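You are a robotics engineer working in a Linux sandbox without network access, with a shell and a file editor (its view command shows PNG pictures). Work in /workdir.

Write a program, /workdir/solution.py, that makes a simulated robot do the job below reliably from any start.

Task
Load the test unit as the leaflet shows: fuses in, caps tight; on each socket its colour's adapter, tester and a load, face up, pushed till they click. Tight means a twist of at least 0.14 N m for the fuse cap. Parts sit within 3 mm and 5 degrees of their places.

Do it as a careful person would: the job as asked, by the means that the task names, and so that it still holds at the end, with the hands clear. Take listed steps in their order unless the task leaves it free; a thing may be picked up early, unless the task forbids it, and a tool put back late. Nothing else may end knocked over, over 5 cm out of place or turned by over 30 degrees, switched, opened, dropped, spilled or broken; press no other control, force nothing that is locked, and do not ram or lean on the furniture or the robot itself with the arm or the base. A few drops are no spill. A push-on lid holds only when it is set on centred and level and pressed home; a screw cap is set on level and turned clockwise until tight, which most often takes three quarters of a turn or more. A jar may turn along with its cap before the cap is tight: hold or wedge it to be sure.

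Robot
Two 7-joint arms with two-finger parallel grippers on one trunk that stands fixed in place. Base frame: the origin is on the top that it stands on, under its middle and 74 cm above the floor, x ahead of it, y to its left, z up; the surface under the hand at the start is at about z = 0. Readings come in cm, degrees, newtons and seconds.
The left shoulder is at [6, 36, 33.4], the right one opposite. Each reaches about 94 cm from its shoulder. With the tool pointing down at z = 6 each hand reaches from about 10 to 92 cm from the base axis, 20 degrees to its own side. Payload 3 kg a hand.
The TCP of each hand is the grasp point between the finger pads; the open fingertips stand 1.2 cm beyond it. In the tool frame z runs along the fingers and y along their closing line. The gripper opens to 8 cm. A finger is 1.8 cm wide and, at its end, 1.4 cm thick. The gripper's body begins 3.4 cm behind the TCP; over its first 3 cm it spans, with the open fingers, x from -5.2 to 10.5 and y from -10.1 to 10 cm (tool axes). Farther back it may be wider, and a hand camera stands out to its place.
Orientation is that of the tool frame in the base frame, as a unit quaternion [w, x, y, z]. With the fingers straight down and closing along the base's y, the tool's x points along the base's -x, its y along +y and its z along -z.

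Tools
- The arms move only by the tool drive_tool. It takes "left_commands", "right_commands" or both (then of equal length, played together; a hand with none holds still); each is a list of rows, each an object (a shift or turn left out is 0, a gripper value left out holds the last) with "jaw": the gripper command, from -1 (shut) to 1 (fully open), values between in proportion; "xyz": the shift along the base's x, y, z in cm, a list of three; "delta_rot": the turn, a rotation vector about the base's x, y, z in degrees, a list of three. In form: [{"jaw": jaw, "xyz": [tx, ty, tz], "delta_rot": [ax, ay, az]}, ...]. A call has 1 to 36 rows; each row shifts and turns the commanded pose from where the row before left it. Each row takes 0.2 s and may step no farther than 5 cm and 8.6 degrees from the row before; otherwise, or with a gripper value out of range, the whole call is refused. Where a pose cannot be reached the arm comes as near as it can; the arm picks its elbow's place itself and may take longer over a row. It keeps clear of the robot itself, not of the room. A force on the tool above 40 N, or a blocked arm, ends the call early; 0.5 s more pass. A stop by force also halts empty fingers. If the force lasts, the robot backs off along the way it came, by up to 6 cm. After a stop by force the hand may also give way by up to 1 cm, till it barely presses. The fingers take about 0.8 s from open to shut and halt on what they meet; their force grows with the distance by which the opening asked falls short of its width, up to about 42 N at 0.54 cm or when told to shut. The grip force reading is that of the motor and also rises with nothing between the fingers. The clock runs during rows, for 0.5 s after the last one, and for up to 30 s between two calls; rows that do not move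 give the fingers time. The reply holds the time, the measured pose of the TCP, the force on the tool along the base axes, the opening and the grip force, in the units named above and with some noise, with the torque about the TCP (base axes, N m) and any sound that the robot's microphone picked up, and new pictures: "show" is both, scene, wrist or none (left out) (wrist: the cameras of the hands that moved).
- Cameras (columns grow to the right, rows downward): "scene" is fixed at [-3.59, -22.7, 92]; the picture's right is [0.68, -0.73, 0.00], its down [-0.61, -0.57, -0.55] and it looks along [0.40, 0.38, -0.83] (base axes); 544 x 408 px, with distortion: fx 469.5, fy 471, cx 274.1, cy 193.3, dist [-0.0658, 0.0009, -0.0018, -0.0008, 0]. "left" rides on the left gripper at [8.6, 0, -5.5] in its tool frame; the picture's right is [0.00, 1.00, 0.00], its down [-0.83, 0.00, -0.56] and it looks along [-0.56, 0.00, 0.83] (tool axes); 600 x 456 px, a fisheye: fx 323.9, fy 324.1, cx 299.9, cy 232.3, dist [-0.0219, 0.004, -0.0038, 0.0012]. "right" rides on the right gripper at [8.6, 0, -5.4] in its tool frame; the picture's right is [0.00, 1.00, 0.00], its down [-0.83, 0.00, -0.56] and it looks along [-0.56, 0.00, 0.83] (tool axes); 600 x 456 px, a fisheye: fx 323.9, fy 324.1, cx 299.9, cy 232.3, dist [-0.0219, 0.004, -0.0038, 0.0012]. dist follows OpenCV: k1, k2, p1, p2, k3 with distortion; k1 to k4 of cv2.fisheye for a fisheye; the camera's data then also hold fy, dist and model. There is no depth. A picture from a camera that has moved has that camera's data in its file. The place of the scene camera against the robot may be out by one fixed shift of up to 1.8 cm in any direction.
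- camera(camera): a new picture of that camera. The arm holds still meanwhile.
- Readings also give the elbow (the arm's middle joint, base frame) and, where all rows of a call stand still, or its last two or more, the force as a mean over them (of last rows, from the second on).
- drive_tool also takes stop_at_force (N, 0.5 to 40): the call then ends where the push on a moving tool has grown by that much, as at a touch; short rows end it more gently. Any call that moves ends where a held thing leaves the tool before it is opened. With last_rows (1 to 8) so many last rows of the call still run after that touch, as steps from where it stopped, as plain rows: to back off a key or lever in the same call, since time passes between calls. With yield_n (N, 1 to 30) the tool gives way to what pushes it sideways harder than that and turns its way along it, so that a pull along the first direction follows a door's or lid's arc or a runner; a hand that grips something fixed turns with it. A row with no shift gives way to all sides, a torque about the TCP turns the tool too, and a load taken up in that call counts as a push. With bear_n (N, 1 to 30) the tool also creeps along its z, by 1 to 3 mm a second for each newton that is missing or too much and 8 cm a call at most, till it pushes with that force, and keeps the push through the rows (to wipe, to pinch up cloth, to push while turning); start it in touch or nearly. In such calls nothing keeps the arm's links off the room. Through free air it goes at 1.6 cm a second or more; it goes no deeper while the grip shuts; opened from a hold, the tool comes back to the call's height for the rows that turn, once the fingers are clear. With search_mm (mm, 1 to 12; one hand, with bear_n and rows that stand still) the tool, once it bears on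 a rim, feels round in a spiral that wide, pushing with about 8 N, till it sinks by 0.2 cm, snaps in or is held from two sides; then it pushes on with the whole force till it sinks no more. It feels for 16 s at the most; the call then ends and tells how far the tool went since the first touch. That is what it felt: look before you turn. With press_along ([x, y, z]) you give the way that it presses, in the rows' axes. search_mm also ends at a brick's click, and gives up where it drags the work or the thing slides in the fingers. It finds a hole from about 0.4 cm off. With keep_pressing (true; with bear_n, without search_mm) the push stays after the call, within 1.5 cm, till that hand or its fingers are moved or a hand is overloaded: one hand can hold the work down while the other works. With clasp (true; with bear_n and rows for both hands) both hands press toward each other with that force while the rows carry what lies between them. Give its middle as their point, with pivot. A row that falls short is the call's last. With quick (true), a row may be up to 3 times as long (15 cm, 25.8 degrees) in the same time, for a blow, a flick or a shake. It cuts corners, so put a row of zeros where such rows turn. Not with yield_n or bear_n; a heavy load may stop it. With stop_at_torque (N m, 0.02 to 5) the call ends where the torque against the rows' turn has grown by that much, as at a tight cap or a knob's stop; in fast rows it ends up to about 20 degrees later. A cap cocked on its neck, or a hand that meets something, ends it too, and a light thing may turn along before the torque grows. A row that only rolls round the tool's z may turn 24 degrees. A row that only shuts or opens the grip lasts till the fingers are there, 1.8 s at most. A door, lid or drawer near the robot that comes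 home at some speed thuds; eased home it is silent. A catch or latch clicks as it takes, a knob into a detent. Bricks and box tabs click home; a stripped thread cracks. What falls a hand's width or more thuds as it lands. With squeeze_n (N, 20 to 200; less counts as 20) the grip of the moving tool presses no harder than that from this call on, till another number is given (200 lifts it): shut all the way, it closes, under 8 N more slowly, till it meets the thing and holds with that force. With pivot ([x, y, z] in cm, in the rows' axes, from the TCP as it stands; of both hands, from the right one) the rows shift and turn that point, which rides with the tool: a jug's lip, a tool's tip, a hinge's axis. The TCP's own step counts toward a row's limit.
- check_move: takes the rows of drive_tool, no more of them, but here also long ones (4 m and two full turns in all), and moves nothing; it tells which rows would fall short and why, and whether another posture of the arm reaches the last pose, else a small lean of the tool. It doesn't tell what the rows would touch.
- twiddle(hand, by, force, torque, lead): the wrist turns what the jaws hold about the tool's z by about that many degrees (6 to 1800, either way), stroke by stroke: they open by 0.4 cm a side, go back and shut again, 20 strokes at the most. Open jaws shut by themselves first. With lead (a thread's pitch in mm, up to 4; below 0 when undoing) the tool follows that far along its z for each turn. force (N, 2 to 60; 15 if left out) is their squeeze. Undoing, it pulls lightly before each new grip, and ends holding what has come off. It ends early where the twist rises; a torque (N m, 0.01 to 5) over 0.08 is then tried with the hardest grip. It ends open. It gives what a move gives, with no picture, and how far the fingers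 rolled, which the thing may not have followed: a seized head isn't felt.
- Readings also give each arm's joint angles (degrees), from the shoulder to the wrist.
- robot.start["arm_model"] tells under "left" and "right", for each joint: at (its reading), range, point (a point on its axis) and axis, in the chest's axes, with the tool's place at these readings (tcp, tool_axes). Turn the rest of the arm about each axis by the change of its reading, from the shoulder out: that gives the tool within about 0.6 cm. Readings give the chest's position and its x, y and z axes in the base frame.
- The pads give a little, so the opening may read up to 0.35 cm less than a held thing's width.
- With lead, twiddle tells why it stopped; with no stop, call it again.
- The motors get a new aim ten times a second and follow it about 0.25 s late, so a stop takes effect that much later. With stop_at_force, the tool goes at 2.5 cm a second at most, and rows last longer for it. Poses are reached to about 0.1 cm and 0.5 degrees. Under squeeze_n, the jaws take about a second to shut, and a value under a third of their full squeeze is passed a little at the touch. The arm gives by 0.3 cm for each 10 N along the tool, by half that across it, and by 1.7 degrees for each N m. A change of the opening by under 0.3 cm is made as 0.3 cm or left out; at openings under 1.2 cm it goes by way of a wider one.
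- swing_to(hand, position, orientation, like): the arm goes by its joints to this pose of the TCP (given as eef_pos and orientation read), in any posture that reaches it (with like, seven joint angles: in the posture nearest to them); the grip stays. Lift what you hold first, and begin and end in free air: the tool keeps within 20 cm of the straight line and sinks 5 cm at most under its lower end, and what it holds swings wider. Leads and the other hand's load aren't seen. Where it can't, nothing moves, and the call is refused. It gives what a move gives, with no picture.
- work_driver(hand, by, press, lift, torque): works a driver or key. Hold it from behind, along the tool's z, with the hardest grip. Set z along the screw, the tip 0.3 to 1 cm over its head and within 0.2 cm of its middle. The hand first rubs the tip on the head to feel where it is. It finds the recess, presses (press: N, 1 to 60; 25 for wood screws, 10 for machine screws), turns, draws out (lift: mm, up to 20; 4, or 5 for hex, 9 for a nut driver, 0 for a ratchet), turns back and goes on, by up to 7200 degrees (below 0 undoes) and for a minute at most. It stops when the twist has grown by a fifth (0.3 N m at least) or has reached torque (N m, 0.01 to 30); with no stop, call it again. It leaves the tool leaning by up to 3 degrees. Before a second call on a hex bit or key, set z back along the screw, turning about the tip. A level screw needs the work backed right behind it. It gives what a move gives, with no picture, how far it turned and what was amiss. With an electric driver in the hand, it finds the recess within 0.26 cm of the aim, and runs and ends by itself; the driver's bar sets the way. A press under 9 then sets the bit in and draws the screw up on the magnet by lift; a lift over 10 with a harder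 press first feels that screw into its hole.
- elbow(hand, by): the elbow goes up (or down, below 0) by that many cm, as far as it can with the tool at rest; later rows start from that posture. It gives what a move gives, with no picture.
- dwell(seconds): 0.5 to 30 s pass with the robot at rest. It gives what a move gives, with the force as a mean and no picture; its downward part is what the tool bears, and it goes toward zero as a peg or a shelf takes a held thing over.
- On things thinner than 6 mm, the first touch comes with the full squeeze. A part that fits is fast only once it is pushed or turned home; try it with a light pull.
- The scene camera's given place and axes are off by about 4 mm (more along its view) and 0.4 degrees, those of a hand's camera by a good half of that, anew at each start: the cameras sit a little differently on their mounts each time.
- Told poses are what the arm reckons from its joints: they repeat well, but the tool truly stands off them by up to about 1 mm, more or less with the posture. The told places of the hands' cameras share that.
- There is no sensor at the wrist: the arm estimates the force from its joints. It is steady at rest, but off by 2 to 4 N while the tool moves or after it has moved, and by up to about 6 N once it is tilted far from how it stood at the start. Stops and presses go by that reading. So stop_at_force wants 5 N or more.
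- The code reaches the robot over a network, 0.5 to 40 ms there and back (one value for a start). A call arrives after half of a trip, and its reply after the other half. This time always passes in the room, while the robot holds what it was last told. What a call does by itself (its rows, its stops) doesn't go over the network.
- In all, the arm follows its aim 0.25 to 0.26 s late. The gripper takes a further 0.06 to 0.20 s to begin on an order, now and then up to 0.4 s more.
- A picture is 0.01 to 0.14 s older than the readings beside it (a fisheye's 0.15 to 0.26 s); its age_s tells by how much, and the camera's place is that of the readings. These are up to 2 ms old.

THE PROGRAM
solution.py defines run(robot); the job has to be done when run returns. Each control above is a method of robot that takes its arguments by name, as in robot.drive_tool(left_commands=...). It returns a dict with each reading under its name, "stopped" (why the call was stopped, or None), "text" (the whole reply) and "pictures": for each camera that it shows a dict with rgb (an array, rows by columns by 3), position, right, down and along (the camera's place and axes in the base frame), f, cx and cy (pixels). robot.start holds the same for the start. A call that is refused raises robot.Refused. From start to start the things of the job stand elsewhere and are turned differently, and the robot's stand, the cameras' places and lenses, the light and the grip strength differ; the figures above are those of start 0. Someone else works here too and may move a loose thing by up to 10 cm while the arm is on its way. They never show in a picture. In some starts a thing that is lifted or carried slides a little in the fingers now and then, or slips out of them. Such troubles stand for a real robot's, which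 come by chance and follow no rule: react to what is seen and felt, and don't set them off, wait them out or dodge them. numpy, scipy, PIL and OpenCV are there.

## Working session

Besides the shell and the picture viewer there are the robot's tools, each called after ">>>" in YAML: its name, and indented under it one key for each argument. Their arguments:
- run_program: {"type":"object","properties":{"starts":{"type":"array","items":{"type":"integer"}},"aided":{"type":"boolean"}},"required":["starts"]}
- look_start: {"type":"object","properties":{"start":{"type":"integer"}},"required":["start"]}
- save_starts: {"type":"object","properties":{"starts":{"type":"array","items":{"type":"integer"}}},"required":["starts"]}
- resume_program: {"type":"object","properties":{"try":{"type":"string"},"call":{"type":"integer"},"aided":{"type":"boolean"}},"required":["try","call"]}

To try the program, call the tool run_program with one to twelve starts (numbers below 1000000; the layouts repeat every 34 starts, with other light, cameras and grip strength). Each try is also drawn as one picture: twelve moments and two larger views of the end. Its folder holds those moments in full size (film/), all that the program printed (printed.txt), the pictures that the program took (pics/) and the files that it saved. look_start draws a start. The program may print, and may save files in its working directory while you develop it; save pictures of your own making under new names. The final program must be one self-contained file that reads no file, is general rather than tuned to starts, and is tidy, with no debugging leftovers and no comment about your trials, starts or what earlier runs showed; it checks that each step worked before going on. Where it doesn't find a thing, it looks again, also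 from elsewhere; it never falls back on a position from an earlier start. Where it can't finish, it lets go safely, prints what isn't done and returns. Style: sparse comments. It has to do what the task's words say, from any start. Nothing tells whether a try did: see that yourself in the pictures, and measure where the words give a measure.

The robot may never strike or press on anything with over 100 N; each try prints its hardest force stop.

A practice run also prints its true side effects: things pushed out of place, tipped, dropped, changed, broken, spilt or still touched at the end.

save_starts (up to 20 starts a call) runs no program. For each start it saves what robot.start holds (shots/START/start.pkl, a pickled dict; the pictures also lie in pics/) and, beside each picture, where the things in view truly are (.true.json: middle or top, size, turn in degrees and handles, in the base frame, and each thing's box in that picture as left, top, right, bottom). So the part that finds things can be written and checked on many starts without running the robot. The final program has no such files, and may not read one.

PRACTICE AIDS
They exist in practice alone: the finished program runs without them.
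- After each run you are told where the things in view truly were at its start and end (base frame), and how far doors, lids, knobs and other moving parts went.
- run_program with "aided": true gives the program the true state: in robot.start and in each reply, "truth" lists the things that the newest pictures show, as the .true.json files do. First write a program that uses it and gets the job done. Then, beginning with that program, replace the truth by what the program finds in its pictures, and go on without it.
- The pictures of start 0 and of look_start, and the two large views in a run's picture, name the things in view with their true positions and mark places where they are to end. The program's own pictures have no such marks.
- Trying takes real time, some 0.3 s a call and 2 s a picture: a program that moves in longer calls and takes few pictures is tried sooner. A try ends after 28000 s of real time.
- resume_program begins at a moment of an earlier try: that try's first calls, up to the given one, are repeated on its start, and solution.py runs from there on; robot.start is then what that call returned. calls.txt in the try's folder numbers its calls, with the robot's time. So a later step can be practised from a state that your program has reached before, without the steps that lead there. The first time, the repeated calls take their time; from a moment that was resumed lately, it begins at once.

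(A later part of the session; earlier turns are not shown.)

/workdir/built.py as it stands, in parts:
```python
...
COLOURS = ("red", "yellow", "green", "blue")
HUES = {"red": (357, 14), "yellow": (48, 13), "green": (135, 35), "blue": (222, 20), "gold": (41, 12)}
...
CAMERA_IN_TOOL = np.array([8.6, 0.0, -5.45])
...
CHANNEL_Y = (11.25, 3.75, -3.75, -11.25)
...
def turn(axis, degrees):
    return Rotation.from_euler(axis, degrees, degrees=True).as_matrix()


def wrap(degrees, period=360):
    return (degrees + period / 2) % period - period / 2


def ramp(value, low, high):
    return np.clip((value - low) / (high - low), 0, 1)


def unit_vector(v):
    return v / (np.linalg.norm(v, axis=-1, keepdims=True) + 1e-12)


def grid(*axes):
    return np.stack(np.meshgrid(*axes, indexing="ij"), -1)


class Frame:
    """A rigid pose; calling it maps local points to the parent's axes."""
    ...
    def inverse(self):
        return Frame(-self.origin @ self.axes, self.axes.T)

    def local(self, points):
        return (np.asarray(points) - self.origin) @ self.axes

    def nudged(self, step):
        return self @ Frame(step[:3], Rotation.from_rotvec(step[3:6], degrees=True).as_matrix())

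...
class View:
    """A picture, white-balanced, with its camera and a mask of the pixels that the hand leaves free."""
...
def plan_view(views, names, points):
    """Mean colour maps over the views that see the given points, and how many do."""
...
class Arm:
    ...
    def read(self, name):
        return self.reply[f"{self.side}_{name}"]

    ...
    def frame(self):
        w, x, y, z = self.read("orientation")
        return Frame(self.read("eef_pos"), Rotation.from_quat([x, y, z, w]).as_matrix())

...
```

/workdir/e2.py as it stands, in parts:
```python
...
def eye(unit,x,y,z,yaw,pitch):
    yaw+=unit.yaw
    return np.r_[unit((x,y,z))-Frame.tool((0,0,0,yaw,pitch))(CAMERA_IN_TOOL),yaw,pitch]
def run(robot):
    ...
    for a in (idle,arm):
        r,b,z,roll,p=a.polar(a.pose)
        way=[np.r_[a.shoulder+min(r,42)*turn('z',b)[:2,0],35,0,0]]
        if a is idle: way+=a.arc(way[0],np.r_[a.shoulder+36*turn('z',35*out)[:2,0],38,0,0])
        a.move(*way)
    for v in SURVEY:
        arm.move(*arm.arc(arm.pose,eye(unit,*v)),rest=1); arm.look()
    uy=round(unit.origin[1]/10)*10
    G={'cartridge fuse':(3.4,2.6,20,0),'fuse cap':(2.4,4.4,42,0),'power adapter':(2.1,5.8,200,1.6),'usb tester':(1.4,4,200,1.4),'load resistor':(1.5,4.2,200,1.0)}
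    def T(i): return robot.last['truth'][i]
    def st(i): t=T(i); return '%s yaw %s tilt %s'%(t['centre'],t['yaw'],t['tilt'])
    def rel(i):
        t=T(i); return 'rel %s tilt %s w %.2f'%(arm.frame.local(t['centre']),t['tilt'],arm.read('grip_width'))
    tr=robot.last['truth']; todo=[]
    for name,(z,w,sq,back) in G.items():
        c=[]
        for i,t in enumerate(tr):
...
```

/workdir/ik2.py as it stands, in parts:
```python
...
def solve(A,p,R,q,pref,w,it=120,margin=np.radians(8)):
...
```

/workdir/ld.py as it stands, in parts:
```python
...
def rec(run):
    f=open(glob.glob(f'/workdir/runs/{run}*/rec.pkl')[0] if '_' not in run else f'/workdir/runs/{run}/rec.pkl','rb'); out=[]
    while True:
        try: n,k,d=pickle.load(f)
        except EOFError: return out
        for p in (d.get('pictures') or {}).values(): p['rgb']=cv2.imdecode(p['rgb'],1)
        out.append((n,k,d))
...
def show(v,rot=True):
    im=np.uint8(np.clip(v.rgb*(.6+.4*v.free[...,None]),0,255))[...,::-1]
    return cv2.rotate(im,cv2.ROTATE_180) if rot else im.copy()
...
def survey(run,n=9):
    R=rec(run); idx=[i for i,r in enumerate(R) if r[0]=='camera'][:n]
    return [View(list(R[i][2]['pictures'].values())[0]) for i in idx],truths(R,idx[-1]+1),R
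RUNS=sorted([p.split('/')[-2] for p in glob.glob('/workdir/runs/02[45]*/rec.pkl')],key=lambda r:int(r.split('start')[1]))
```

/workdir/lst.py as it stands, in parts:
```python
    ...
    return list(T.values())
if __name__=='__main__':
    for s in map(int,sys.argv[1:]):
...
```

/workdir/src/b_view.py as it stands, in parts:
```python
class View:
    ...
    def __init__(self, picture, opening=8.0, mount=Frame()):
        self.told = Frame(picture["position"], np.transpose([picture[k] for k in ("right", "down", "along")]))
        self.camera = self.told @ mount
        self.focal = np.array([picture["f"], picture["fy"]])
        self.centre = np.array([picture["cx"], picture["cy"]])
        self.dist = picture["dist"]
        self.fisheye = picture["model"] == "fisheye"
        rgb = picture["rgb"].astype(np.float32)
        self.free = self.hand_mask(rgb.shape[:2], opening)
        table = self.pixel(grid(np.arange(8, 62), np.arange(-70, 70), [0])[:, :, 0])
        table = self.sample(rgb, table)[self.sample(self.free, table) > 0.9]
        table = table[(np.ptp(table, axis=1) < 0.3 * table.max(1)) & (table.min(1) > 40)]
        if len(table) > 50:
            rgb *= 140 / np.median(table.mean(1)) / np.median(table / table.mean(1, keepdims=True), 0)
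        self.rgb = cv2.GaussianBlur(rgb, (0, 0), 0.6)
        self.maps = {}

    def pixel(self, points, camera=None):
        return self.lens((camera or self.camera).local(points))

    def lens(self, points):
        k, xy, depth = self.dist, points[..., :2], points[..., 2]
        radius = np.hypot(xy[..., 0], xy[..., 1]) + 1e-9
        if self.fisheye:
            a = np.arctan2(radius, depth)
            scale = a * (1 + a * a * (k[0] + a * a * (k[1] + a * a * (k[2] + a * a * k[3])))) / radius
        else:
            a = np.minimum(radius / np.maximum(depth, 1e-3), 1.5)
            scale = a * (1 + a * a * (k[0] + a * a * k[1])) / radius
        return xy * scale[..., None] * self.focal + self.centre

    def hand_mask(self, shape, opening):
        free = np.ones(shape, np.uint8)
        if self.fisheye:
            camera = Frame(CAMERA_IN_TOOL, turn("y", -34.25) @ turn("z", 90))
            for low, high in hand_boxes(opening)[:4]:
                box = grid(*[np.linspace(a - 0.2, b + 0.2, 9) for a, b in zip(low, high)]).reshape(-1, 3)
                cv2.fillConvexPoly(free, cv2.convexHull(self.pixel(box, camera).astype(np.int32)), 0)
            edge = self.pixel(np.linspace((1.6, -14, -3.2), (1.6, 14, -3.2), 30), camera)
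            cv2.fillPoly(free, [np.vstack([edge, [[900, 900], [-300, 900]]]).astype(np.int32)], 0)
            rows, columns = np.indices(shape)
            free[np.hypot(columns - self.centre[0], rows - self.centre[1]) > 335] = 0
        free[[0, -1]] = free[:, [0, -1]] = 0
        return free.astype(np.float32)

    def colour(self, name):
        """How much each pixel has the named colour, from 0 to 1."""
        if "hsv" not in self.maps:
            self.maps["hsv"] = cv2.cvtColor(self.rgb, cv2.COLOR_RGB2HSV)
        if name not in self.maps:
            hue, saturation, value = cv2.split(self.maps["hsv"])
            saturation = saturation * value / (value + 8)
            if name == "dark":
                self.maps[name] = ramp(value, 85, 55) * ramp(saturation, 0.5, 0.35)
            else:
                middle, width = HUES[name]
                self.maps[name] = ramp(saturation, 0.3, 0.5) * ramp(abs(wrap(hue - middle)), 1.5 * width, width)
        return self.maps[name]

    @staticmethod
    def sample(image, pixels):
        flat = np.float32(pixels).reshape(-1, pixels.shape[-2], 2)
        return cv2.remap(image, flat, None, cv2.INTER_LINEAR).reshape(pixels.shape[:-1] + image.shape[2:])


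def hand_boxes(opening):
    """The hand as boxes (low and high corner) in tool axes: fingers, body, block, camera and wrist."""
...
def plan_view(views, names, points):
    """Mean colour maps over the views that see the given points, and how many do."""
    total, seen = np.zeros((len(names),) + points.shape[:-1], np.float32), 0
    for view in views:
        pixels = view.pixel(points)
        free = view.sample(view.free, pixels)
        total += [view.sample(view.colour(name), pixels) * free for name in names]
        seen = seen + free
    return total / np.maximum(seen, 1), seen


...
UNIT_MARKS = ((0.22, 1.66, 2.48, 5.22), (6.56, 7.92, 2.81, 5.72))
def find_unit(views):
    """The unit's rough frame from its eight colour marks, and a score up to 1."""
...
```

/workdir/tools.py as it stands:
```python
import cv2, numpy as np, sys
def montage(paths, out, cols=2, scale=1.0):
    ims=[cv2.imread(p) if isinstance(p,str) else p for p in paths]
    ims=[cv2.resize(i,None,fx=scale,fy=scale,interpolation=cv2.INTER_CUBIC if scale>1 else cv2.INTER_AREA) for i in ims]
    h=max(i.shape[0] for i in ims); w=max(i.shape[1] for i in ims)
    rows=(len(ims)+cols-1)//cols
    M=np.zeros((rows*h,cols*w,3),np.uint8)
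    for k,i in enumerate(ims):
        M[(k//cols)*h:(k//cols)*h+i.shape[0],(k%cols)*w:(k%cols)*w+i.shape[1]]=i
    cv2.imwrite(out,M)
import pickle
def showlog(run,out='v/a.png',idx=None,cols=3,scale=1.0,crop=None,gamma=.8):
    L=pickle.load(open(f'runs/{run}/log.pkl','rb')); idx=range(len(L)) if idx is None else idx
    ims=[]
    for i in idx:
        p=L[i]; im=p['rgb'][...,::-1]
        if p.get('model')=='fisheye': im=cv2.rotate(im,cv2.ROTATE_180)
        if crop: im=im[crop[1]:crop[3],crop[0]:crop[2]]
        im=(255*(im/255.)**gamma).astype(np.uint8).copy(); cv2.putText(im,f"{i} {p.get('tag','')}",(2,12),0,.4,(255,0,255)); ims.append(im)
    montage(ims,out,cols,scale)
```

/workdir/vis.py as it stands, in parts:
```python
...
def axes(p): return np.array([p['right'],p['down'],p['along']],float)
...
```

View /workdir/v/a.png

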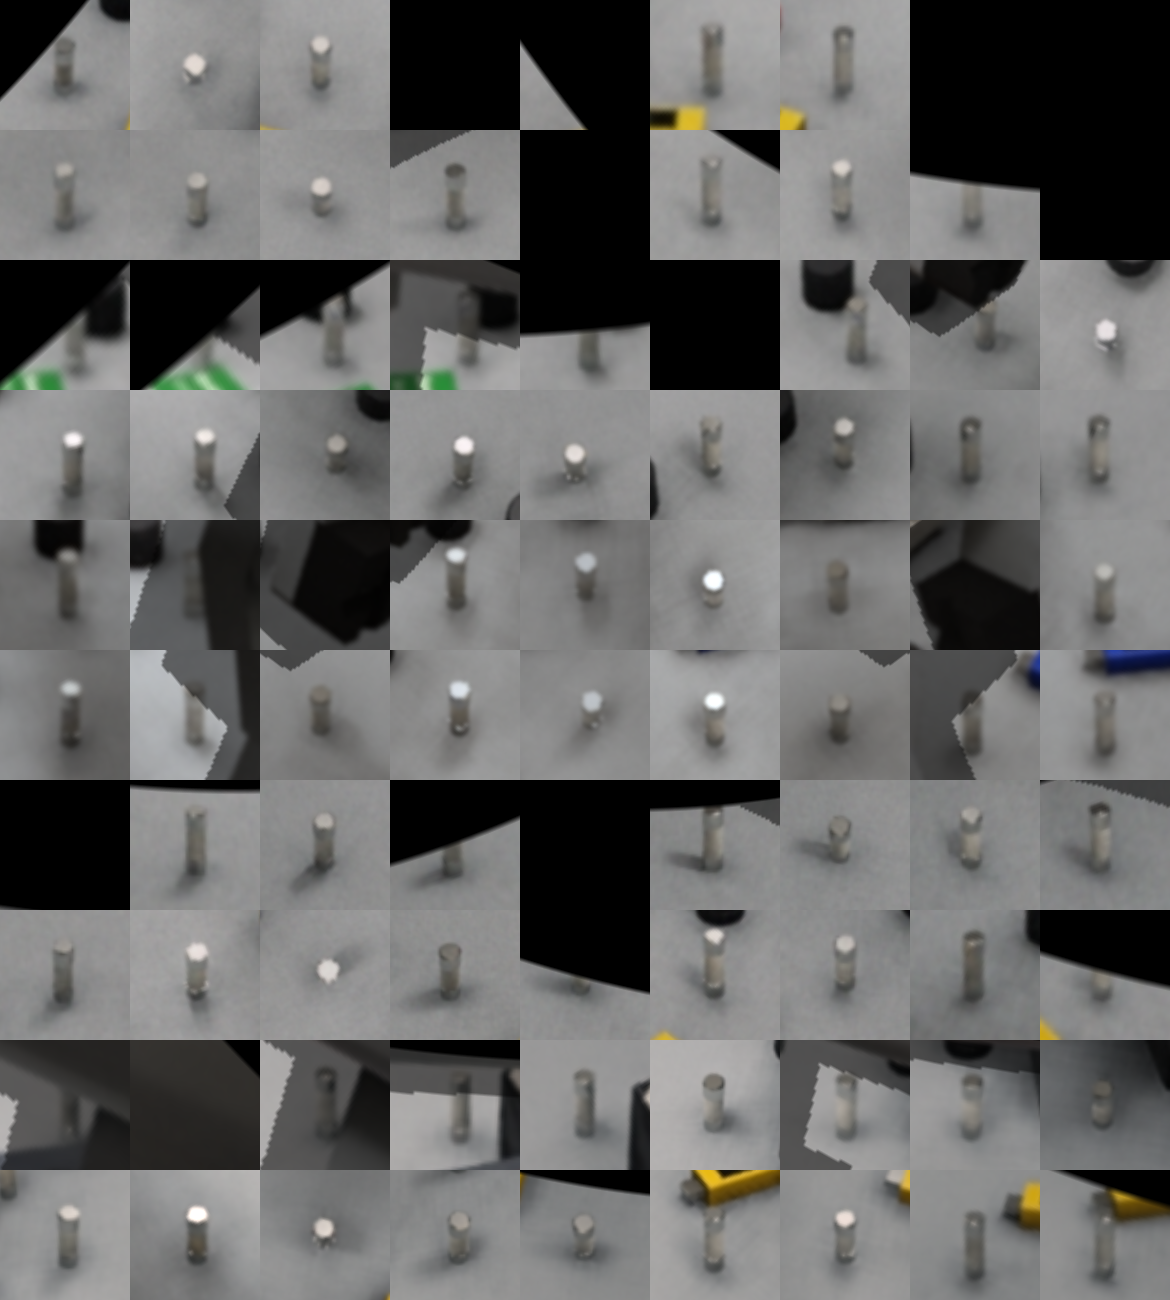

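```bash
cd /workdir && cat >> ld.py <<'EOF'
def looks(run,skip=9):
    R=rec(run); last=R[0][2]; out=[]
    for i,(n,k,d) in enumerate(R):
        if 'time' in d: last=d
        if n=='camera':
            h=k['camera']; w,x,y,z=last[h+'_orientation']
            out.append((d['pictures'][h],Frame(last[h+'_eef_pos'],Rotation.from_quat([x,y,z,w]).as_matrix()),last[h+'_grip_width'],last.get('truth')))
    return out[skip:]
EOF
python3 -c "
from ld import *
L=looks('025_start3'); ims=[]
for p,f,w,t in L[4:24]:
    im=show(View(p,w))[20:320,130:470]; ims.append(cv2.resize(im,None,fx=1.3,fy=1.3,interpolation=cv2.INTER_CUBIC))
montage(ims,'v/a.png',4)
"
```

```text
(no output)
```

View /workdir/v/a.png

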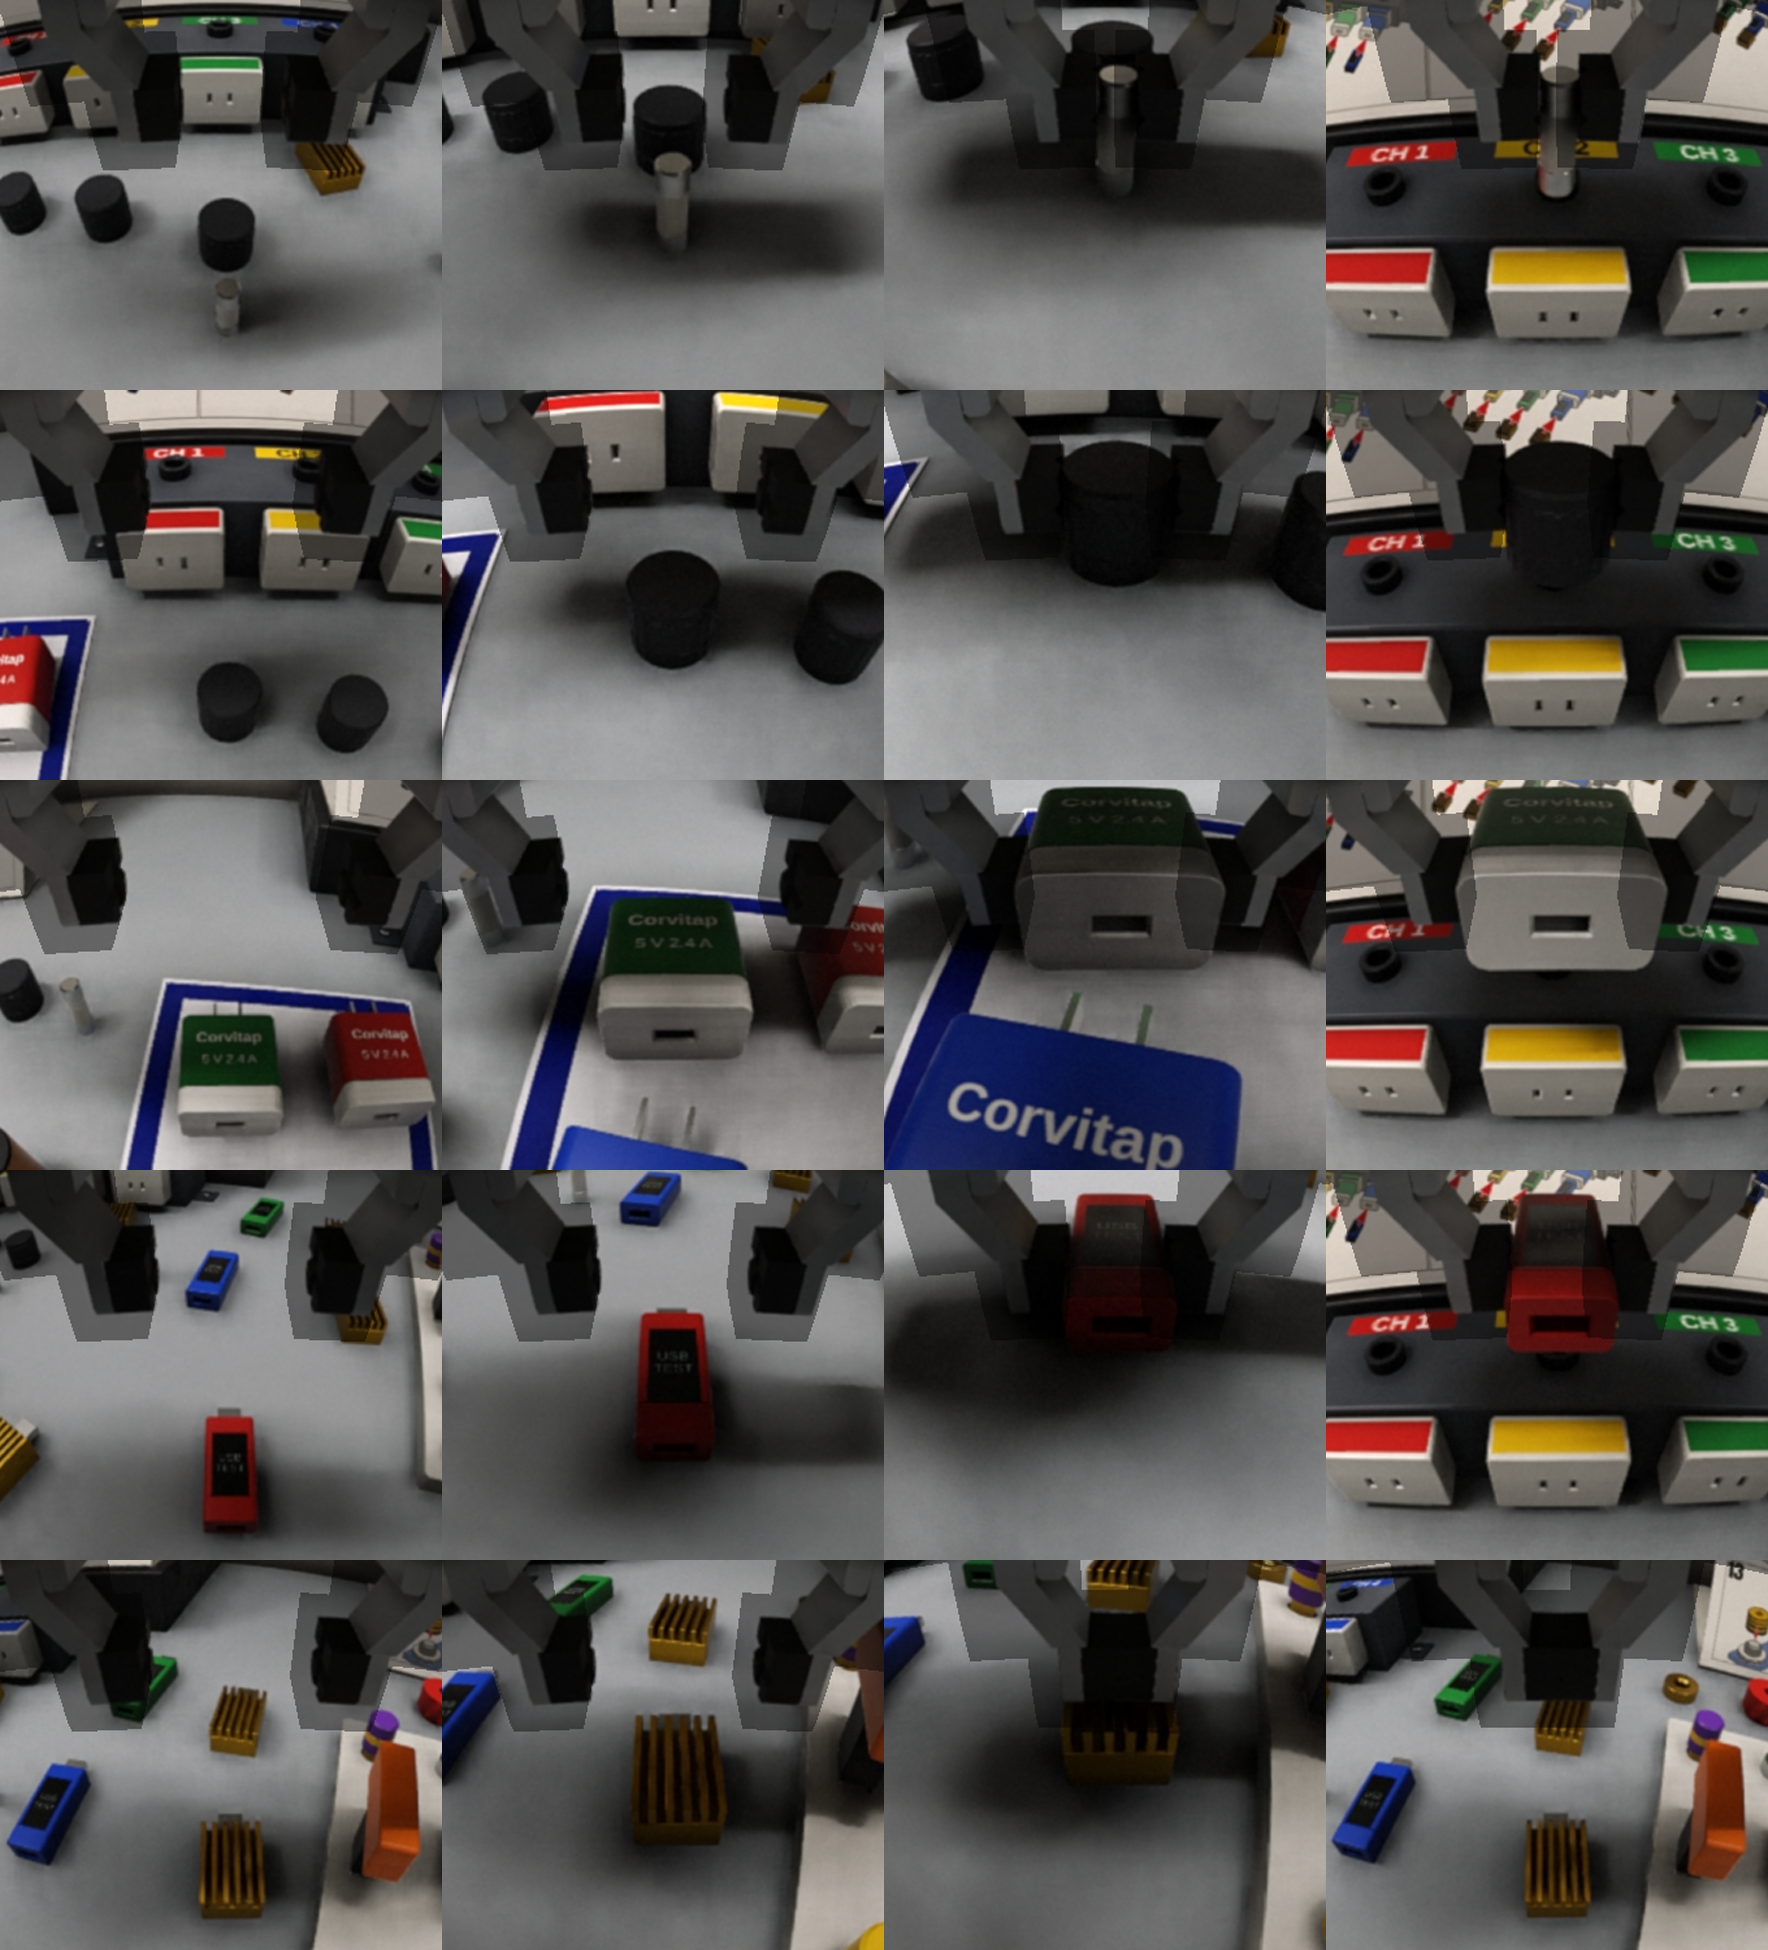

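```bash
cd /workdir/src && python3 - <<'EOF'
s=open('b_view.py').read()
a=s.index('    def hand_mask'); b=s.index('    @staticmethod\n    def sample')
s=s[:a]+'''    def hand_mask(self, shape, opening):
        """2 where the hand leaves the view free, 1 at the fingers and 0 elsewhere."""
        free = np.full(shape, 2, np.uint8)
        if self.fisheye:
            camera = Frame(CAMERA_IN_TOOL, turn("y", -34.25) @ turn("z", 90))
            for low, high in hand_boxes(opening)[:4]:
                box = grid(*[np.linspace(a - 0.1, b + 0.1, 7) for a, b in zip(low, high)]).reshape(-1, 3)
                cv2.fillConvexPoly(free, cv2.convexHull(self.pixel(box, camera).astype(np.int32)), 1)
            edge = self.pixel(np.linspace((1.5, -14, -3.3), (1.5, 14, -3.3), 30), camera)
            cv2.fillPoly(free, [np.vstack([edge, [[900, 900], [-300, 900]]]).astype(np.int32)], 0)
            rows, columns = np.indices(shape)
            free[np.hypot(columns - self.centre[0], rows - self.centre[1]) > 335] = 0
        free[[0, 1, -2, -1]] = free[:, [0, 1, -2, -1]] = 0
        return free

    def sees(self, pixels, level=2):
        return self.sample(self.free, pixels) >= level

    def colour(self, name):
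        """How much each pixel has the named colour, from 0 to 255."""
        if not self.maps:
            hue, saturation, value = cv2.split(cv2.cvtColor(self.rgb, cv2.COLOR_RGB2HSV))
            saturation *= value / (value + 8)
            maps = {key: ramp(saturation, 0.3, 0.5) * ramp(abs(wrap(hue - middle)), 1.5 * width, width)
                    for key, (middle, width) in HUES.items()}
            maps["dark"] = ramp(value, 95, 65) * ramp(saturation, 0.5, 0.35)
            maps["plain"] = ramp(value, 30, 50) * ramp(saturation, 0.4, 0.28)
            self.maps = {key: np.uint8(255 * image) for key, image in maps.items()}
        return self.maps[name]

'''+s[b:]
s=s.replace("[self.sample(self.free, table) > 0.9]","[self.sees(table)]")
s=s.replace('''        k, xy, depth = self.dist, points[..., :2], points[..., 2]
        radius = np.hypot(xy[..., 0], xy[..., 1]) + 1e-9
''','''        k, xy, depth = self.dist, points[..., :2], points[..., 2]
        radius = np.sqrt(xy[..., 0] ** 2 + xy[..., 1] ** 2) + 1e-9
''')
s=s.replace('''        free = view.sample(view.free, pixels)
        total += [view.sample(view.colour(name), pixels) * free for name in names]
        seen = seen + free
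    return total / np.maximum(seen, 1), seen
''','''        free = view.sees(pixels)
        total += [view.sample(view.colour(name), pixels) * free for name in names]
        seen = seen + np.float32(free)
    return total / (255 * np.maximum(seen, 1)), seen
''')
s=s.replace('''        flat = np.float32(pixels).reshape(-1, pixels.shape[-2], 2)
''','''        if not pixels.size:
            return np.zeros(pixels.shape[:-1] + image.shape[2:], image.dtype)
        flat = np.float32(pixels).reshape(-1, pixels.shape[-2], 2)
''')
open('b_view.py','w').write(s)
EOF
cat > c_shape.py <<'EOF'
# What is larger inside an outline than outside, as weights of red, green and blue; "any" has no sign.
SIGNALS = {"red": (1, -0.5, -0.5), "yellow": (0.5, 0.5, -1), "green": (-0.5, 1, -0.5), "blue": (-0.5, -0.5, 1),
           "gold": (0.7, 0.3, -1), "dark": (-0.33, -0.33, -0.33), "any": (0.33, 0.33, 0.33)}


class Shape:
    """Points on a thing's edges. An edge shows when just one of the two faces beside it is turned to the camera."""

    def __init__(self):
        self.samples, self.signless = np.zeros((0, 6, 3)), np.zeros(0, bool)

    def edge(self, a, b, faces, inside, signal, at=None):
        a, b = np.array(a, float), np.array(b, float)
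        count = max(1, round(np.linalg.norm(b - a) / 0.3))
        at = np.linspace(0, 1, count + 2)[1:-1] if at is None else at
        rows = [(a + t * (b - a), unit_vector(b - a), *faces, inside, SIGNALS[signal]) for t in at]
        self.samples = np.concatenate([self.samples, rows])
        self.signless = np.r_[self.signless, [signal == "any"] * len(rows)]
        return self

    def mark(self, low, high, normal, signal, sign=1):
        """A flat rectangle on a face; with sign -1 the signal lies round it."""
        first, second = np.flatnonzero(np.equal(normal, 0))
        corners = np.array([low, low, high, high], float)
        corners[1, first], corners[3, first] = high[first], low[first]
        for a, b in zip(corners, np.roll(corners, -1, 0)):
            middle = (a + b) / 2
            self.edge(a, b, (normal, (0, 0, 0)), middle + sign * (corners.mean(0) - middle), signal)
        return self

    def prism(self, section, axis, low, high, signal, ends=("solid", "solid")):
        """A convex body along an axis. An end is solid, a border to another colour, or left out."""
        along, ring = np.eye(3)[axis], np.insert(section, axis, 0, 1)
        after = np.roll(ring, -1, 0)
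        normals = unit_vector(np.cross(after - ring, along))
        normals *= np.sign((normals * ring).sum(1))[:, None]
        middle = along * (low + high) / 2
        for a, b, before, normal in zip(ring, after, np.roll(normals, 1, 0), normals):
            self.edge(a + low * along, a + high * along, (before, normal), middle, signal)
            for end, place, sign in zip(ends, (low, high), (-1, 1)):
                if end:
                    face, inside = (sign * along, middle) if end == "solid" else ((0, 0, 0), (a + b) / 2 + middle)
                    self.edge(a + place * along, b + place * along, (normal, face), inside, signal)
        return self

    def match(self, view, frame, reach, level):
        """Looks across each edge that should show for the step in the picture that belongs to it."""
        points, tangents, first, second, inside, weights = np.moveaxis(self.samples, 1, 0)
        sight = frame.local((0, 0, 0)) - points
        pixels = view.lens(frame(points))
        shows = (((first * sight).sum(1) > 0) != ((second * sight).sum(1) > 0)) & view.sees(pixels, level)
        points, pixels, weights, signless = points[shows], pixels[shows], weights[shows], self.signless[shows]
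        across = unit_vector(view.lens(frame(points + 0.01 * tangents[shows])) - pixels)[:, ::-1] * (1, -1)
        across *= np.where(((view.lens(frame(inside[shows])) - pixels) * across).sum(1) < 0, -1, 1)[:, None]
        offsets = np.arange(-reach - 1.5, reach + 1.6, 0.5)
        line = view.sample(view.rgb, pixels[:, None] + offsets[:, None] * across[:, None])
        signal, light = (line * weights[:, None]).sum(2), line.mean(2)
        step = signal[:, 4:] - signal[:, :-4]
        step[signless] = abs(step[signless])
        before, peak, after, offsets = step[:, :-2], step[:, 1:-1], step[:, 2:], offsets[3:-3]
        contrast = peak / (light[:, 3:-3] + 25) * ((peak >= before) & (peak > after))
        best = np.arange(len(points)), (np.sqrt(contrast.clip(0)) / (1 + (offsets / reach) ** 2)).argmax(1)
        before, peak, after = before[best], peak[best], after[best]
        offset = offsets[best[1]] + 0.25 * (before - after) / np.minimum(before - 2 * peak + after, -1e-6)
        trust = ramp(contrast[best], 0.015, 0.06)
        return points, across, pixels + (offset * (trust > 0))[:, None] * across, trust


def fit(shape, views, place, spread, reaches=(6, 3, 2), level=2, start=None):
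    """Fits a shape's edges to the views. place(step, view) is its frame in the camera's axes.

    Returns the step, which is expected to lie within the spread, and the share of edges that were found.
    """
    step, spread = np.zeros(len(spread)) if start is None else np.array(start, float), np.array(spread, float)
    for reach in reaches:
        found = [shape.match(view, place(step, view), reach, level) for view in views]
        trust = np.concatenate([match[3] for match in found])
        if len(trust) < 12:
            return step, 0.0

        def misses(step):
            return np.concatenate([((view.lens(place(step, view)(points)) - target) * across).sum(1)
                                   for view, (points, across, target, _) in zip(views, found)])

        miss = misses(step)
        slopes = np.transpose([(misses(step + 1e-3 * d) - miss) * 1e3 for d in np.diag(spread)])
        change = np.zeros(len(step))
        for _ in range(5):
            weighted = slopes.T * trust / (1 + ((miss + slopes @ change) / (0.3 * reach)) ** 2) / 2
            change = -np.linalg.solve(weighted @ slopes + np.eye(len(step)), weighted @ miss + step / spread)
        step = step + change * spread
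    return step, float(np.mean(trust * ramp(abs(miss + slopes @ change), 1.6, 0.8)))


def rounded(half_width, half_height, radius):
    angles = np.radians(np.arange(4)[:, None] * 90 + np.linspace(0, 90, 4 if radius else 1)).ravel()
    middles = np.repeat([(1, 1), (-1, 1), (-1, -1), (1, -1)], len(angles) // 4, 0)
    return middles * (half_width - radius, half_height - radius) + radius * np.c_[np.cos(angles), np.sin(angles)]


def circle(radius):
    angles = np.radians(np.arange(0, 360, 15))
    return radius * np.c_[np.cos(angles), np.sin(angles)]


def unit_shape(channels=range(4)):
    shape = Shape()
    for channel, (x0, x1, half, z) in itertools.product(channels, UNIT_MARKS):
        y = CHANNEL_Y[channel]
        shape.mark((x0, y - half, z), (x1, y + half, z), (0, 0, 1), COLOURS[channel])
    return shape


def calibrate(views, unit):
    """The unit's frame and the error of the camera's mount, from views at different turns of the hand."""
    def place(step, view):
        return view.told.nudged(step[4:]).inverse() @ unit.nudged([*step[:3], 0, 0, step[3]])

    spread = (1, 1, 0.2, 2) + (0.2,) * 3 + (0.2,) * 3
    step, support = fit(unit_shape(), views, place, spread, (14, 8, 4, 3, 2, 2))
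    return unit.nudged([*step[:3], 0, 0, step[3]]), Frame().nudged(step[4:]), support


EOF
cd /workdir && sed -i 's/(.6+.4\*v.free\[...,None\])/(.6+.2*v.free[...,None])/' ld.py && cat > t1.py <<'EOF'
from ld import *
out={}
for r in RUNS:
    V,T,R=survey(r); t=time.time()
    sc,u=find_unit([V[4]]); t1=time.time()
    u,m,sup=calibrate(V,u)
    print(r,u.origin,'%.2f'%u.yaw,m.origin,Rotation.from_matrix(m.axes).as_rotvec(degrees=True),'%.2f  %.1f %.1f'%(sup,t1-t,time.time()-t1))
    out[r]=(u,m)
pickle.dump(out,open('cal.pkl','wb'))
EOF
python3 t1.py
```

```text
025_start1 [45.13 19.92  0.29] -0.01 [ 0.03  0.17 -0.14] [0.3  0.08 0.06] 0.98  0.9 0.1
025_start2 [ 45.17 -19.95   0.08] 0.01 [ 0.06  0.47 -0.4 ] [ 0.05  0.12 -0.  ] 0.85  0.9 0.3
025_start3 [45.21 19.87  0.19] 0.07 [ 0.34 -0.05 -0.31] [0.14 0.13 0.1 ] 1.00  0.8 0.2
025_start4 [ 45.16 -19.76  -0.05] 0.03 [-0.14  0.08  0.03] [-0.08  0.22 -0.14] 0.95  0.8 0.1
025_start5 [45.05 20.36  0.25] 0.04 [-0.09 -0.02 -0.44] [-0.09  0.1  -0.17] 0.97  0.9 0.1
025_start6 [44.92 19.97 -0.08] 0.05 [ 0.    0.07 -0.28] [ 0.12  0.13 -0.15] 0.99  0.8 0.1
025_start7 [ 45.16 -20.18   0.26] -0.13 [0.09 0.04 0.19] [ 0.15 -0.06  0.05] 0.99  1.1 0.2
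024_start8 [44.87 19.88  0.02] 0.12 [-0.1  -0.02  0.07] [ 0.04 -0.07  0.05] 0.95  0.8 0.1
025_start9 [ 45.01 -20.12   0.32] 0.07 [ 0.06  0.17 -0.19] [-0.06  0.12 -0.2 ] 0.99  0.9 0.1
025_start10 [45.18 20.12  0.18] 0.05 [ 0.24 -0.01 -0.31] [-0.21 -0.29 -0.16] 1.00  0.9 0.1
025_start11 [ 45.26 -20.03   0.25] -0.08 [0.07 0.04 0.33] [-0.17 -0.01 -0.  ] 0.93  1.1 0.2
025_start12 [ 44.87 -19.94   0.35] 0.03 [-0.04 -0.01  0.18] [ 0.03 -0.28 -0.13] 1.00  0.9 0.1
025_start13 [45.32 20.09  0.55] 0.09 [0.1 0.2 0.2] [ 0.09 -0.03  0.08] 1.00  0.8 0.1
024_start24 [ 45.1  -20.     0.52] -0.00 [-0.06  0.08 -0.41] [-0.12  0.05  0.02] 0.99  0.9 0.1
```

```bash
cd /workdir && cat > ba.py <<'EOF'
from ld import *
import built
D=dict(px0=.22,px1=1.66,phw=2.48,pz=5.3,lx0=6.56,lx1=7.92,lhw=2.81,lz=5.8,
 aw=2.2,ah=1.4,ar=.45,al=5.0,ac=3.75,apw=.62,aph=.25,apz=0,
 tw=1.2,th=.8,tr=.2,tl=5.4,s0=-4.1,s1=-.7,sw=.8,tpw=.62,tph=.25,tpz=0,
 lw=1.4,lh=1.0,ll=4.0,cr=1.4,ch=2.8,fr=.5,fh=3.8)
K=list(D)
def mk(kind,col,d):
    class S(Shape):
        def edge(s,a,b,faces,inside,signal,at=None):
            if at is None:
                key=(kind,s.n); s.n+=1
                if key not in CNT: CNT[key]=max(1,round(np.linalg.norm(np.subtract(b,a))/.3))
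                at=np.linspace(0,1,CNT[key]+2)[1:-1]
            return Shape.edge(s,a,b,faces,inside,signal,at)
    s=S(); s.n=0; g=types.SimpleNamespace(**d)
    if kind=='unit':
        for c,y in zip(COLOURS,CHANNEL_Y):
            s.mark((g.px0,y-g.phw,g.pz),(g.px1,y+g.phw,g.pz),(0,0,1),c); s.mark((g.lx0,y-g.lhw,g.lz),(g.lx1,y+g.lhw,g.lz),(0,0,1),c)
    if kind=='adapter':
        sec=rounded(g.aw,g.ah,g.ar)
        s.prism(sec,0,-g.ac,0,col,('border','solid')).prism(sec,0,-g.al,-g.ac,'any',('solid',None)).mark((-g.al,-g.apw,g.apz-g.aph),(-g.al,g.apw,g.apz+g.aph),(-1,0,0),'dark')
    if kind=='tester':
        s.prism(rounded(g.tw,g.th,g.tr),0,-g.tl,0,col).mark((g.s0,-g.sw,g.th),(g.s1,g.sw,g.th),(0,0,1),col,-1).mark((-g.tl,-g.tpw,g.tpz-g.tph),(-g.tl,g.tpw,g.tpz+g.tph),(-1,0,0),col,-1)
    if kind=='load':
        s.prism(rounded(g.lw,g.lh,0),0,-g.ll,0,'gold')
    if kind=='cap': s.prism(circle(g.cr),2,0,g.ch,'dark')
    if kind=='fuse': s.prism(circle(g.fr),2,0,g.fh,'any')
    return s
CNT={}
KIND={'cartridge fuse':'fuse','fuse cap':'cap','power adapter':'adapter','usb tester':'tester','load resistor':'load'}
def tframe(t):
    k=KIND[t['name']]; c=np.array(t['centre'])
    if k in('fuse','cap'): return Frame.flat(c[0],c[1],0)
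    f=Frame.flat(*c,t['yaw']+90); return Frame(f(({'adapter':1.7,'tester':2.1,'load':1.4}[k],0,0)),f.axes)
def tcolour(t,V):
    k=KIND[t['name']]
    if k not in('adapter','tester'): return None
    f=tframe(t); P=f([[[-1,0,1.4],[-3,1,1.4]]] if k=='adapter' else [[[-4.9,0,.8],[-4.9,.5,.8]]])
    return COLOURS[plan_view(V,COLOURS,P)[0].sum((1,2)).argmax()]
if __name__=='__main__':
    cal=pickle.load(open('cal.pkl','rb')); ST=[]
    for r in RUNS:
        V,T,R=survey(r); u,m=cal[r]
        objs=[['unit',None,Frame.flat(*u.origin[:2],0,u.yaw),None]]+[[KIND[t['name']],tcolour(t,V),tframe(t),t] for t in T]
        ST.append([r,Frame(),objs,T]); del V
    for it,reach in enumerate((8,4,3,2,2)):
        SH={}
        def shapes(kind,col):
            if (kind,col) not in SH:
                pre={'unit':('p','lx','lhw','lz'),'adapter':('a',),'tester':('t','s'),'load':('lw','lh','ll'),'cap':('c',),'fuse':('f',)}[kind]
                ks=[k for k in K if k.startswith(pre) and not (kind=='load' and k=='lhw')]
                SH[kind,col]=(mk(kind,col,D),{k:mk(kind,col,{**D,k:D[k]+1e-3}).samples[:,0] for k in ks})
            return SH[kind,col]
        HD=np.zeros((len(K),len(K))); gD=np.zeros(len(K)); back=[]; stat={}
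        for st in ST:
            r,m,objs,T=st; V,_,R=survey(r)
            for p,f,w,tr in looks(r):
                if w>2.2 and abs(w-round(w*5)/5)<.08 and f.origin[2]>5 and w>1.5:
                    v=View(p,w); v.tr=tr; v.near=f.origin; V.append(v)
            n=len(K)+6+3*len(objs); H=np.zeros((n,n)); g=np.zeros(n)
            for j,(kind,col,F,t) in enumerate(objs):
                s,ds=shapes(kind,col)
                for v in V:
                    if hasattr(v,'tr') and t is not None and not any(q['centre']==t['centre'] for q in v.tr): continue
                    if np.linalg.norm(F.origin-v.told.origin)>(40 if kind=='unit' else 34): continue
                    def pl(x): return (v.told@m).nudged(x[:6]).inverse()@F.nudged([x[6],x[7],0,0,0,x[8]])
                    P,A,Tg,w=s.match(v,pl(np.zeros(9)),reach,2)
                    if len(P)<8: continue
                    idx=np.array([np.flatnonzero((s.samples[:,0]==p).all(1))[0] for p in P])
                    res=lambda x,P=P:((v.lens(pl(x)(P))-Tg)*A).sum(1)
                    r0=res(np.zeros(9)); J=[(res(np.zeros(9),Q[idx])-r0)*1e3 for Q in ds.values()]+[(res(e*1e-3)-r0)*1e3 for e in np.eye(9)]
                    J=np.array(J); ii=[K.index(k) for k in ds]+list(range(len(K),len(K)+6))+list(range(len(K)+6+3*j,len(K)+9+3*j))
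                    W=J*w/(1+(r0/(.3*reach))**2); H[np.ix_(ii,ii)]+=W@J.T; g[ii]+=W@r0; stat.setdefault(kind,[]).append(np.median(abs(r0)))
            k=len(K); mv=np.r_[m.origin,Rotation.from_matrix(m.axes).as_rotvec(degrees=True)]
            H[k:,k:]+=np.diag(np.r_[[25*4]*6,[4,4,.3]*len(objs)]); g[k:k+6]+=100*mv
            A=np.linalg.inv(H[k:,k:]); HD+=H[:k,:k]-H[:k,k:]@A@H[k:,:k]; gD+=g[:k]-H[:k,k:]@A@g[k:]; back.append((A,H[k:,:k],g[k:]))
        pri=np.array([1e9 if k in('px0',) else 300 for k in K])
        d=-np.linalg.solve(HD+np.diag(pri),gD)*(it>0)
        for k,x in zip(K,d): D[k]+=x
        for st,(A,B,g) in zip(ST,back):
            x=-A@(g+B@d); st[1]=st[1].nudged(x[:6])
            for j,o in enumerate(st[2]): o[2]=o[2].nudged([*x[6+3*j:8+3*j],0,0,0,x[8+3*j]])
        print(it,{k:round(float(np.median(v)),2) for k,v in stat.items()},flush=True)
    print({k:round(float(v),3) for k,v in D.items()})
    for r,m,objs,T in ST:
        e={k:np.mean([tframe(o[3]).local(o[2].origin)[:2] for o in objs if o[0]==k],0) for k in('fuse','cap','adapter','tester','load')}
        print(r,objs[0][2].origin[:2],m.origin,Rotation.from_matrix(m.axes).as_rotvec(degrees=True),*e.values())
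    pickle.dump(ST,open('ba.pkl','wb'))
EOF
time python3 ba.py
```

```text
0 {'unit': 1.42, 'fuse': 1.87, 'adapter': 1.94, 'tester': 1.94, 'load': 2.08, 'cap': 1.97}
1 {'unit': 0.43, 'fuse': 1.01, 'adapter': 0.81, 'tester': 0.86, 'load': 0.8, 'cap': 0.55}
2 {'unit': 0.35, 'fuse': 0.7, 'adapter': 0.52, 'tester': 0.52, 'load': 0.53, 'cap': 0.36}
3 {'unit': 0.31, 'fuse': 0.56, 'adapter': 0.42, 'tester': 0.41, 'load': 0.4, 'cap': 0.32}
4 {'unit': 0.31, 'fuse': 0.53, 'adapter': 0.39, 'tester': 0.4, 'load': 0.38, 'cap': 0.31}
{'px0': 0.22, 'px1': 1.66, 'phw': 2.484, 'pz': 5.314, 'lx0': 6.554, 'lx1': 7.93, 'lhw': 2.816, 'lz': 5.815, 'aw': 2.157, 'ah': 1.381, 'ar': 0.421, 'al': 4.93, 'ac': 3.73, 'apw': 0.64, 'aph': 0.206, 'apz': 0.046, 'tw': 1.167, 'th': 0.768, 'tr': 0.16, 'tl': 5.498, 's0': -4.329, 's1': -0.949, 'sw': 0.826, 'tpw': 0.621, 'tph': 0.209, 'tpz': 0.029, 'lw': 1.38, 'lh': 0.974, 'll': 4.07, 'cr': 1.41, 'ch': 2.665, 'fr': 0.482, 'fh': 3.734}
025_start1 [45.11 19.92] [-0.06  0.02  0.06] [0.15 0.24 0.01] [ 0.09 -0.09] [ 0.07 -0.02] [-0.   -0.11] [ 0.24 -0.05] [ 0.21 -0.05]
025_start2 [ 45.17 -19.95] [ 0.08  0.37 -0.36] [-0.15  0.08 -0.01] [0.16 0.04] [0.08 0.06] [0.08 0.04] [0.25 0.13] [0.2  0.08]
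025_start3 [45.2  19.88] [ 0.3  -0.11 -0.18] [0.09 0.21 0.13] [-0.03  0.3 ] [0.09 0.13] [0.09 0.06] [0.28 0.08] [0.06 0.13]
025_start4 [ 45.12 -19.79] [-0.12  0.06 -0.02] [-0.16  0.17 -0.07] [0.13 0.18] [0.15 0.21] [0.03 0.21] [0.27 0.16] [0.22 0.15]
025_start5 [45.08 20.38] [-0.14  0.01 -0.34] [-0.04  0.15 -0.3 ] [0.03 0.22] [0.04 0.34] [-0.11  0.18] [0.2  0.31] [0.22 0.13]
025_start6 [44.9  19.99] [-0.02  0.04 -0.36] [-0.03  0.16 -0.12] [-0.11  0.04] [-0.14 -0.04] [-0.2  -0.03] [0.01 0.02] [-0.    0.07]
025_start7 [ 45.15 -20.19] [ 0.06 -0.1   0.4 ] [-0.02  0.01  0.09] [ 0.08 -0.1 ] [ 0.08 -0.07] [ 0.05 -0.15] [ 0.18 -0.14] [ 0.2  -0.12]
024_start8 [44.86 19.89] [-0.1   0.01 -0.03] [ 0.1  -0.04  0.02] [-0.16 -0.13] [-0.06 -0.04] [-0.26 -0.14] [-0.08 -0.12] [-0.13 -0.12]
025_start9 [ 44.99 -20.13] [ 0.05 -0.01  0.05] [-0.24  0.14 -0.1 ] [-0.04 -0.06] [-0.02 -0.06] [-0.11 -0.14] [ 0.02 -0.06] [ 0.03 -0.11]
025_start10 [45.16 20.11] [ 0.23 -0.07 -0.24] [-0.2  -0.27 -0.13] [0.11 0.1 ] [0.14 0.1 ] [0.05 0.16] [0.11 0.05] [0.26 0.  ]
025_start11 [ 45.27 -20.02] [0.03 0.05 0.39] [-0.04  0.07 -0.04] [ 0.15 -0.02] [ 0.2  -0.04] [ 0.15 -0.02] [ 0.26 -0.12] [ 0.32 -0.05]
025_start12 [ 44.85 -19.94] [-0.07 -0.22  0.45] [-0.16 -0.2  -0.09] [-0.14  0.09] [-0.12  0.02] [-0.29  0.06] [-0.11 -0.  ] [-0.08  0.09]
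025_start13 [45.31 20.09] [0.05 0.06 0.6 ] [0.11 0.07 0.07] [0.26 0.09] [0.25 0.09] [0.19 0.11] [0.39 0.01] [0.39 0.04]
024_start24 [ 45.11 -20.01] [-0.01 -0.04 -0.08] [-0.09 -0.08 -0.  ] [ 0.03 -0.04] [-0.01 -0.02] [-0.02 -0.04] [ 0.11 -0.03] [ 0.18 -0.05]
real	1m37.090s
user	1m35.023s
sys	0m2.275s
```

```bash
cd /workdir && cat > t1.py <<'EOF'
from ld import *
ims=[]
ST={s[0]:s for s in pickle.load(open('ba.pkl','rb'))}
for r in [RUNS[i] for i in (0,1,2,4,7,12)]:
    V,T,R=survey(r); m=ST[r][1]
    L=looks(r,0)
    p,f,w,_=L[1]; v=View(p,w,m); cam=f.inverse()@v.told
    print(r,w,cam.origin,Rotation.from_matrix(cam.axes.T@turn("y", -34.25) @ turn("z", 90)).as_rotvec(degrees=True))
    stack=np.median([x.rgb for x in V],0).astype(np.float32)
    for side in (1,-1):
        P=np.moveaxis(grid([.9],np.linspace(3,7,400)*side,np.linspace(-2.5,2,450))[0],0,1)
        im=np.uint8(255*np.clip(v.sample(stack,v.pixel(f(P)))/200,0,1)**.7)[...,::-1].copy()
        for y in (4,5,6): cv2.line(im,((y-3)*100,0),((y-3)*100,450),(0,0,255))
        for z in (-2,-1,0,1): cv2.line(im,(0,int((z+2.5)*100)),(400,int((z+2.5)*100)),(0,0,255))
        ims.append(im)
montage(ims,'v/a.png',4,.8)
EOF
python3 t1.py
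```

```text
025_start1 7.99 [ 8.53 -0.12 -5.37] [-0.11 -0.12 -0.08]
025_start2 7.99 [ 8.58  0.03 -5.49] [ 0.11 -0.08  0.09]
025_start3 8.0 [ 8.44 -0.13 -5.39] [-0.03  0.02  0.02]
025_start5 7.99 [ 8.53  0.17 -5.34] [-0.04  0.02 -0.06]
024_start8 7.99 [ 8.65  0.08 -5.27] [-0.01  0.04 -0.01]
025_start13 8.0 [ 8.41 -0.01 -5.39] [-0.04 -0.    0.08]
```

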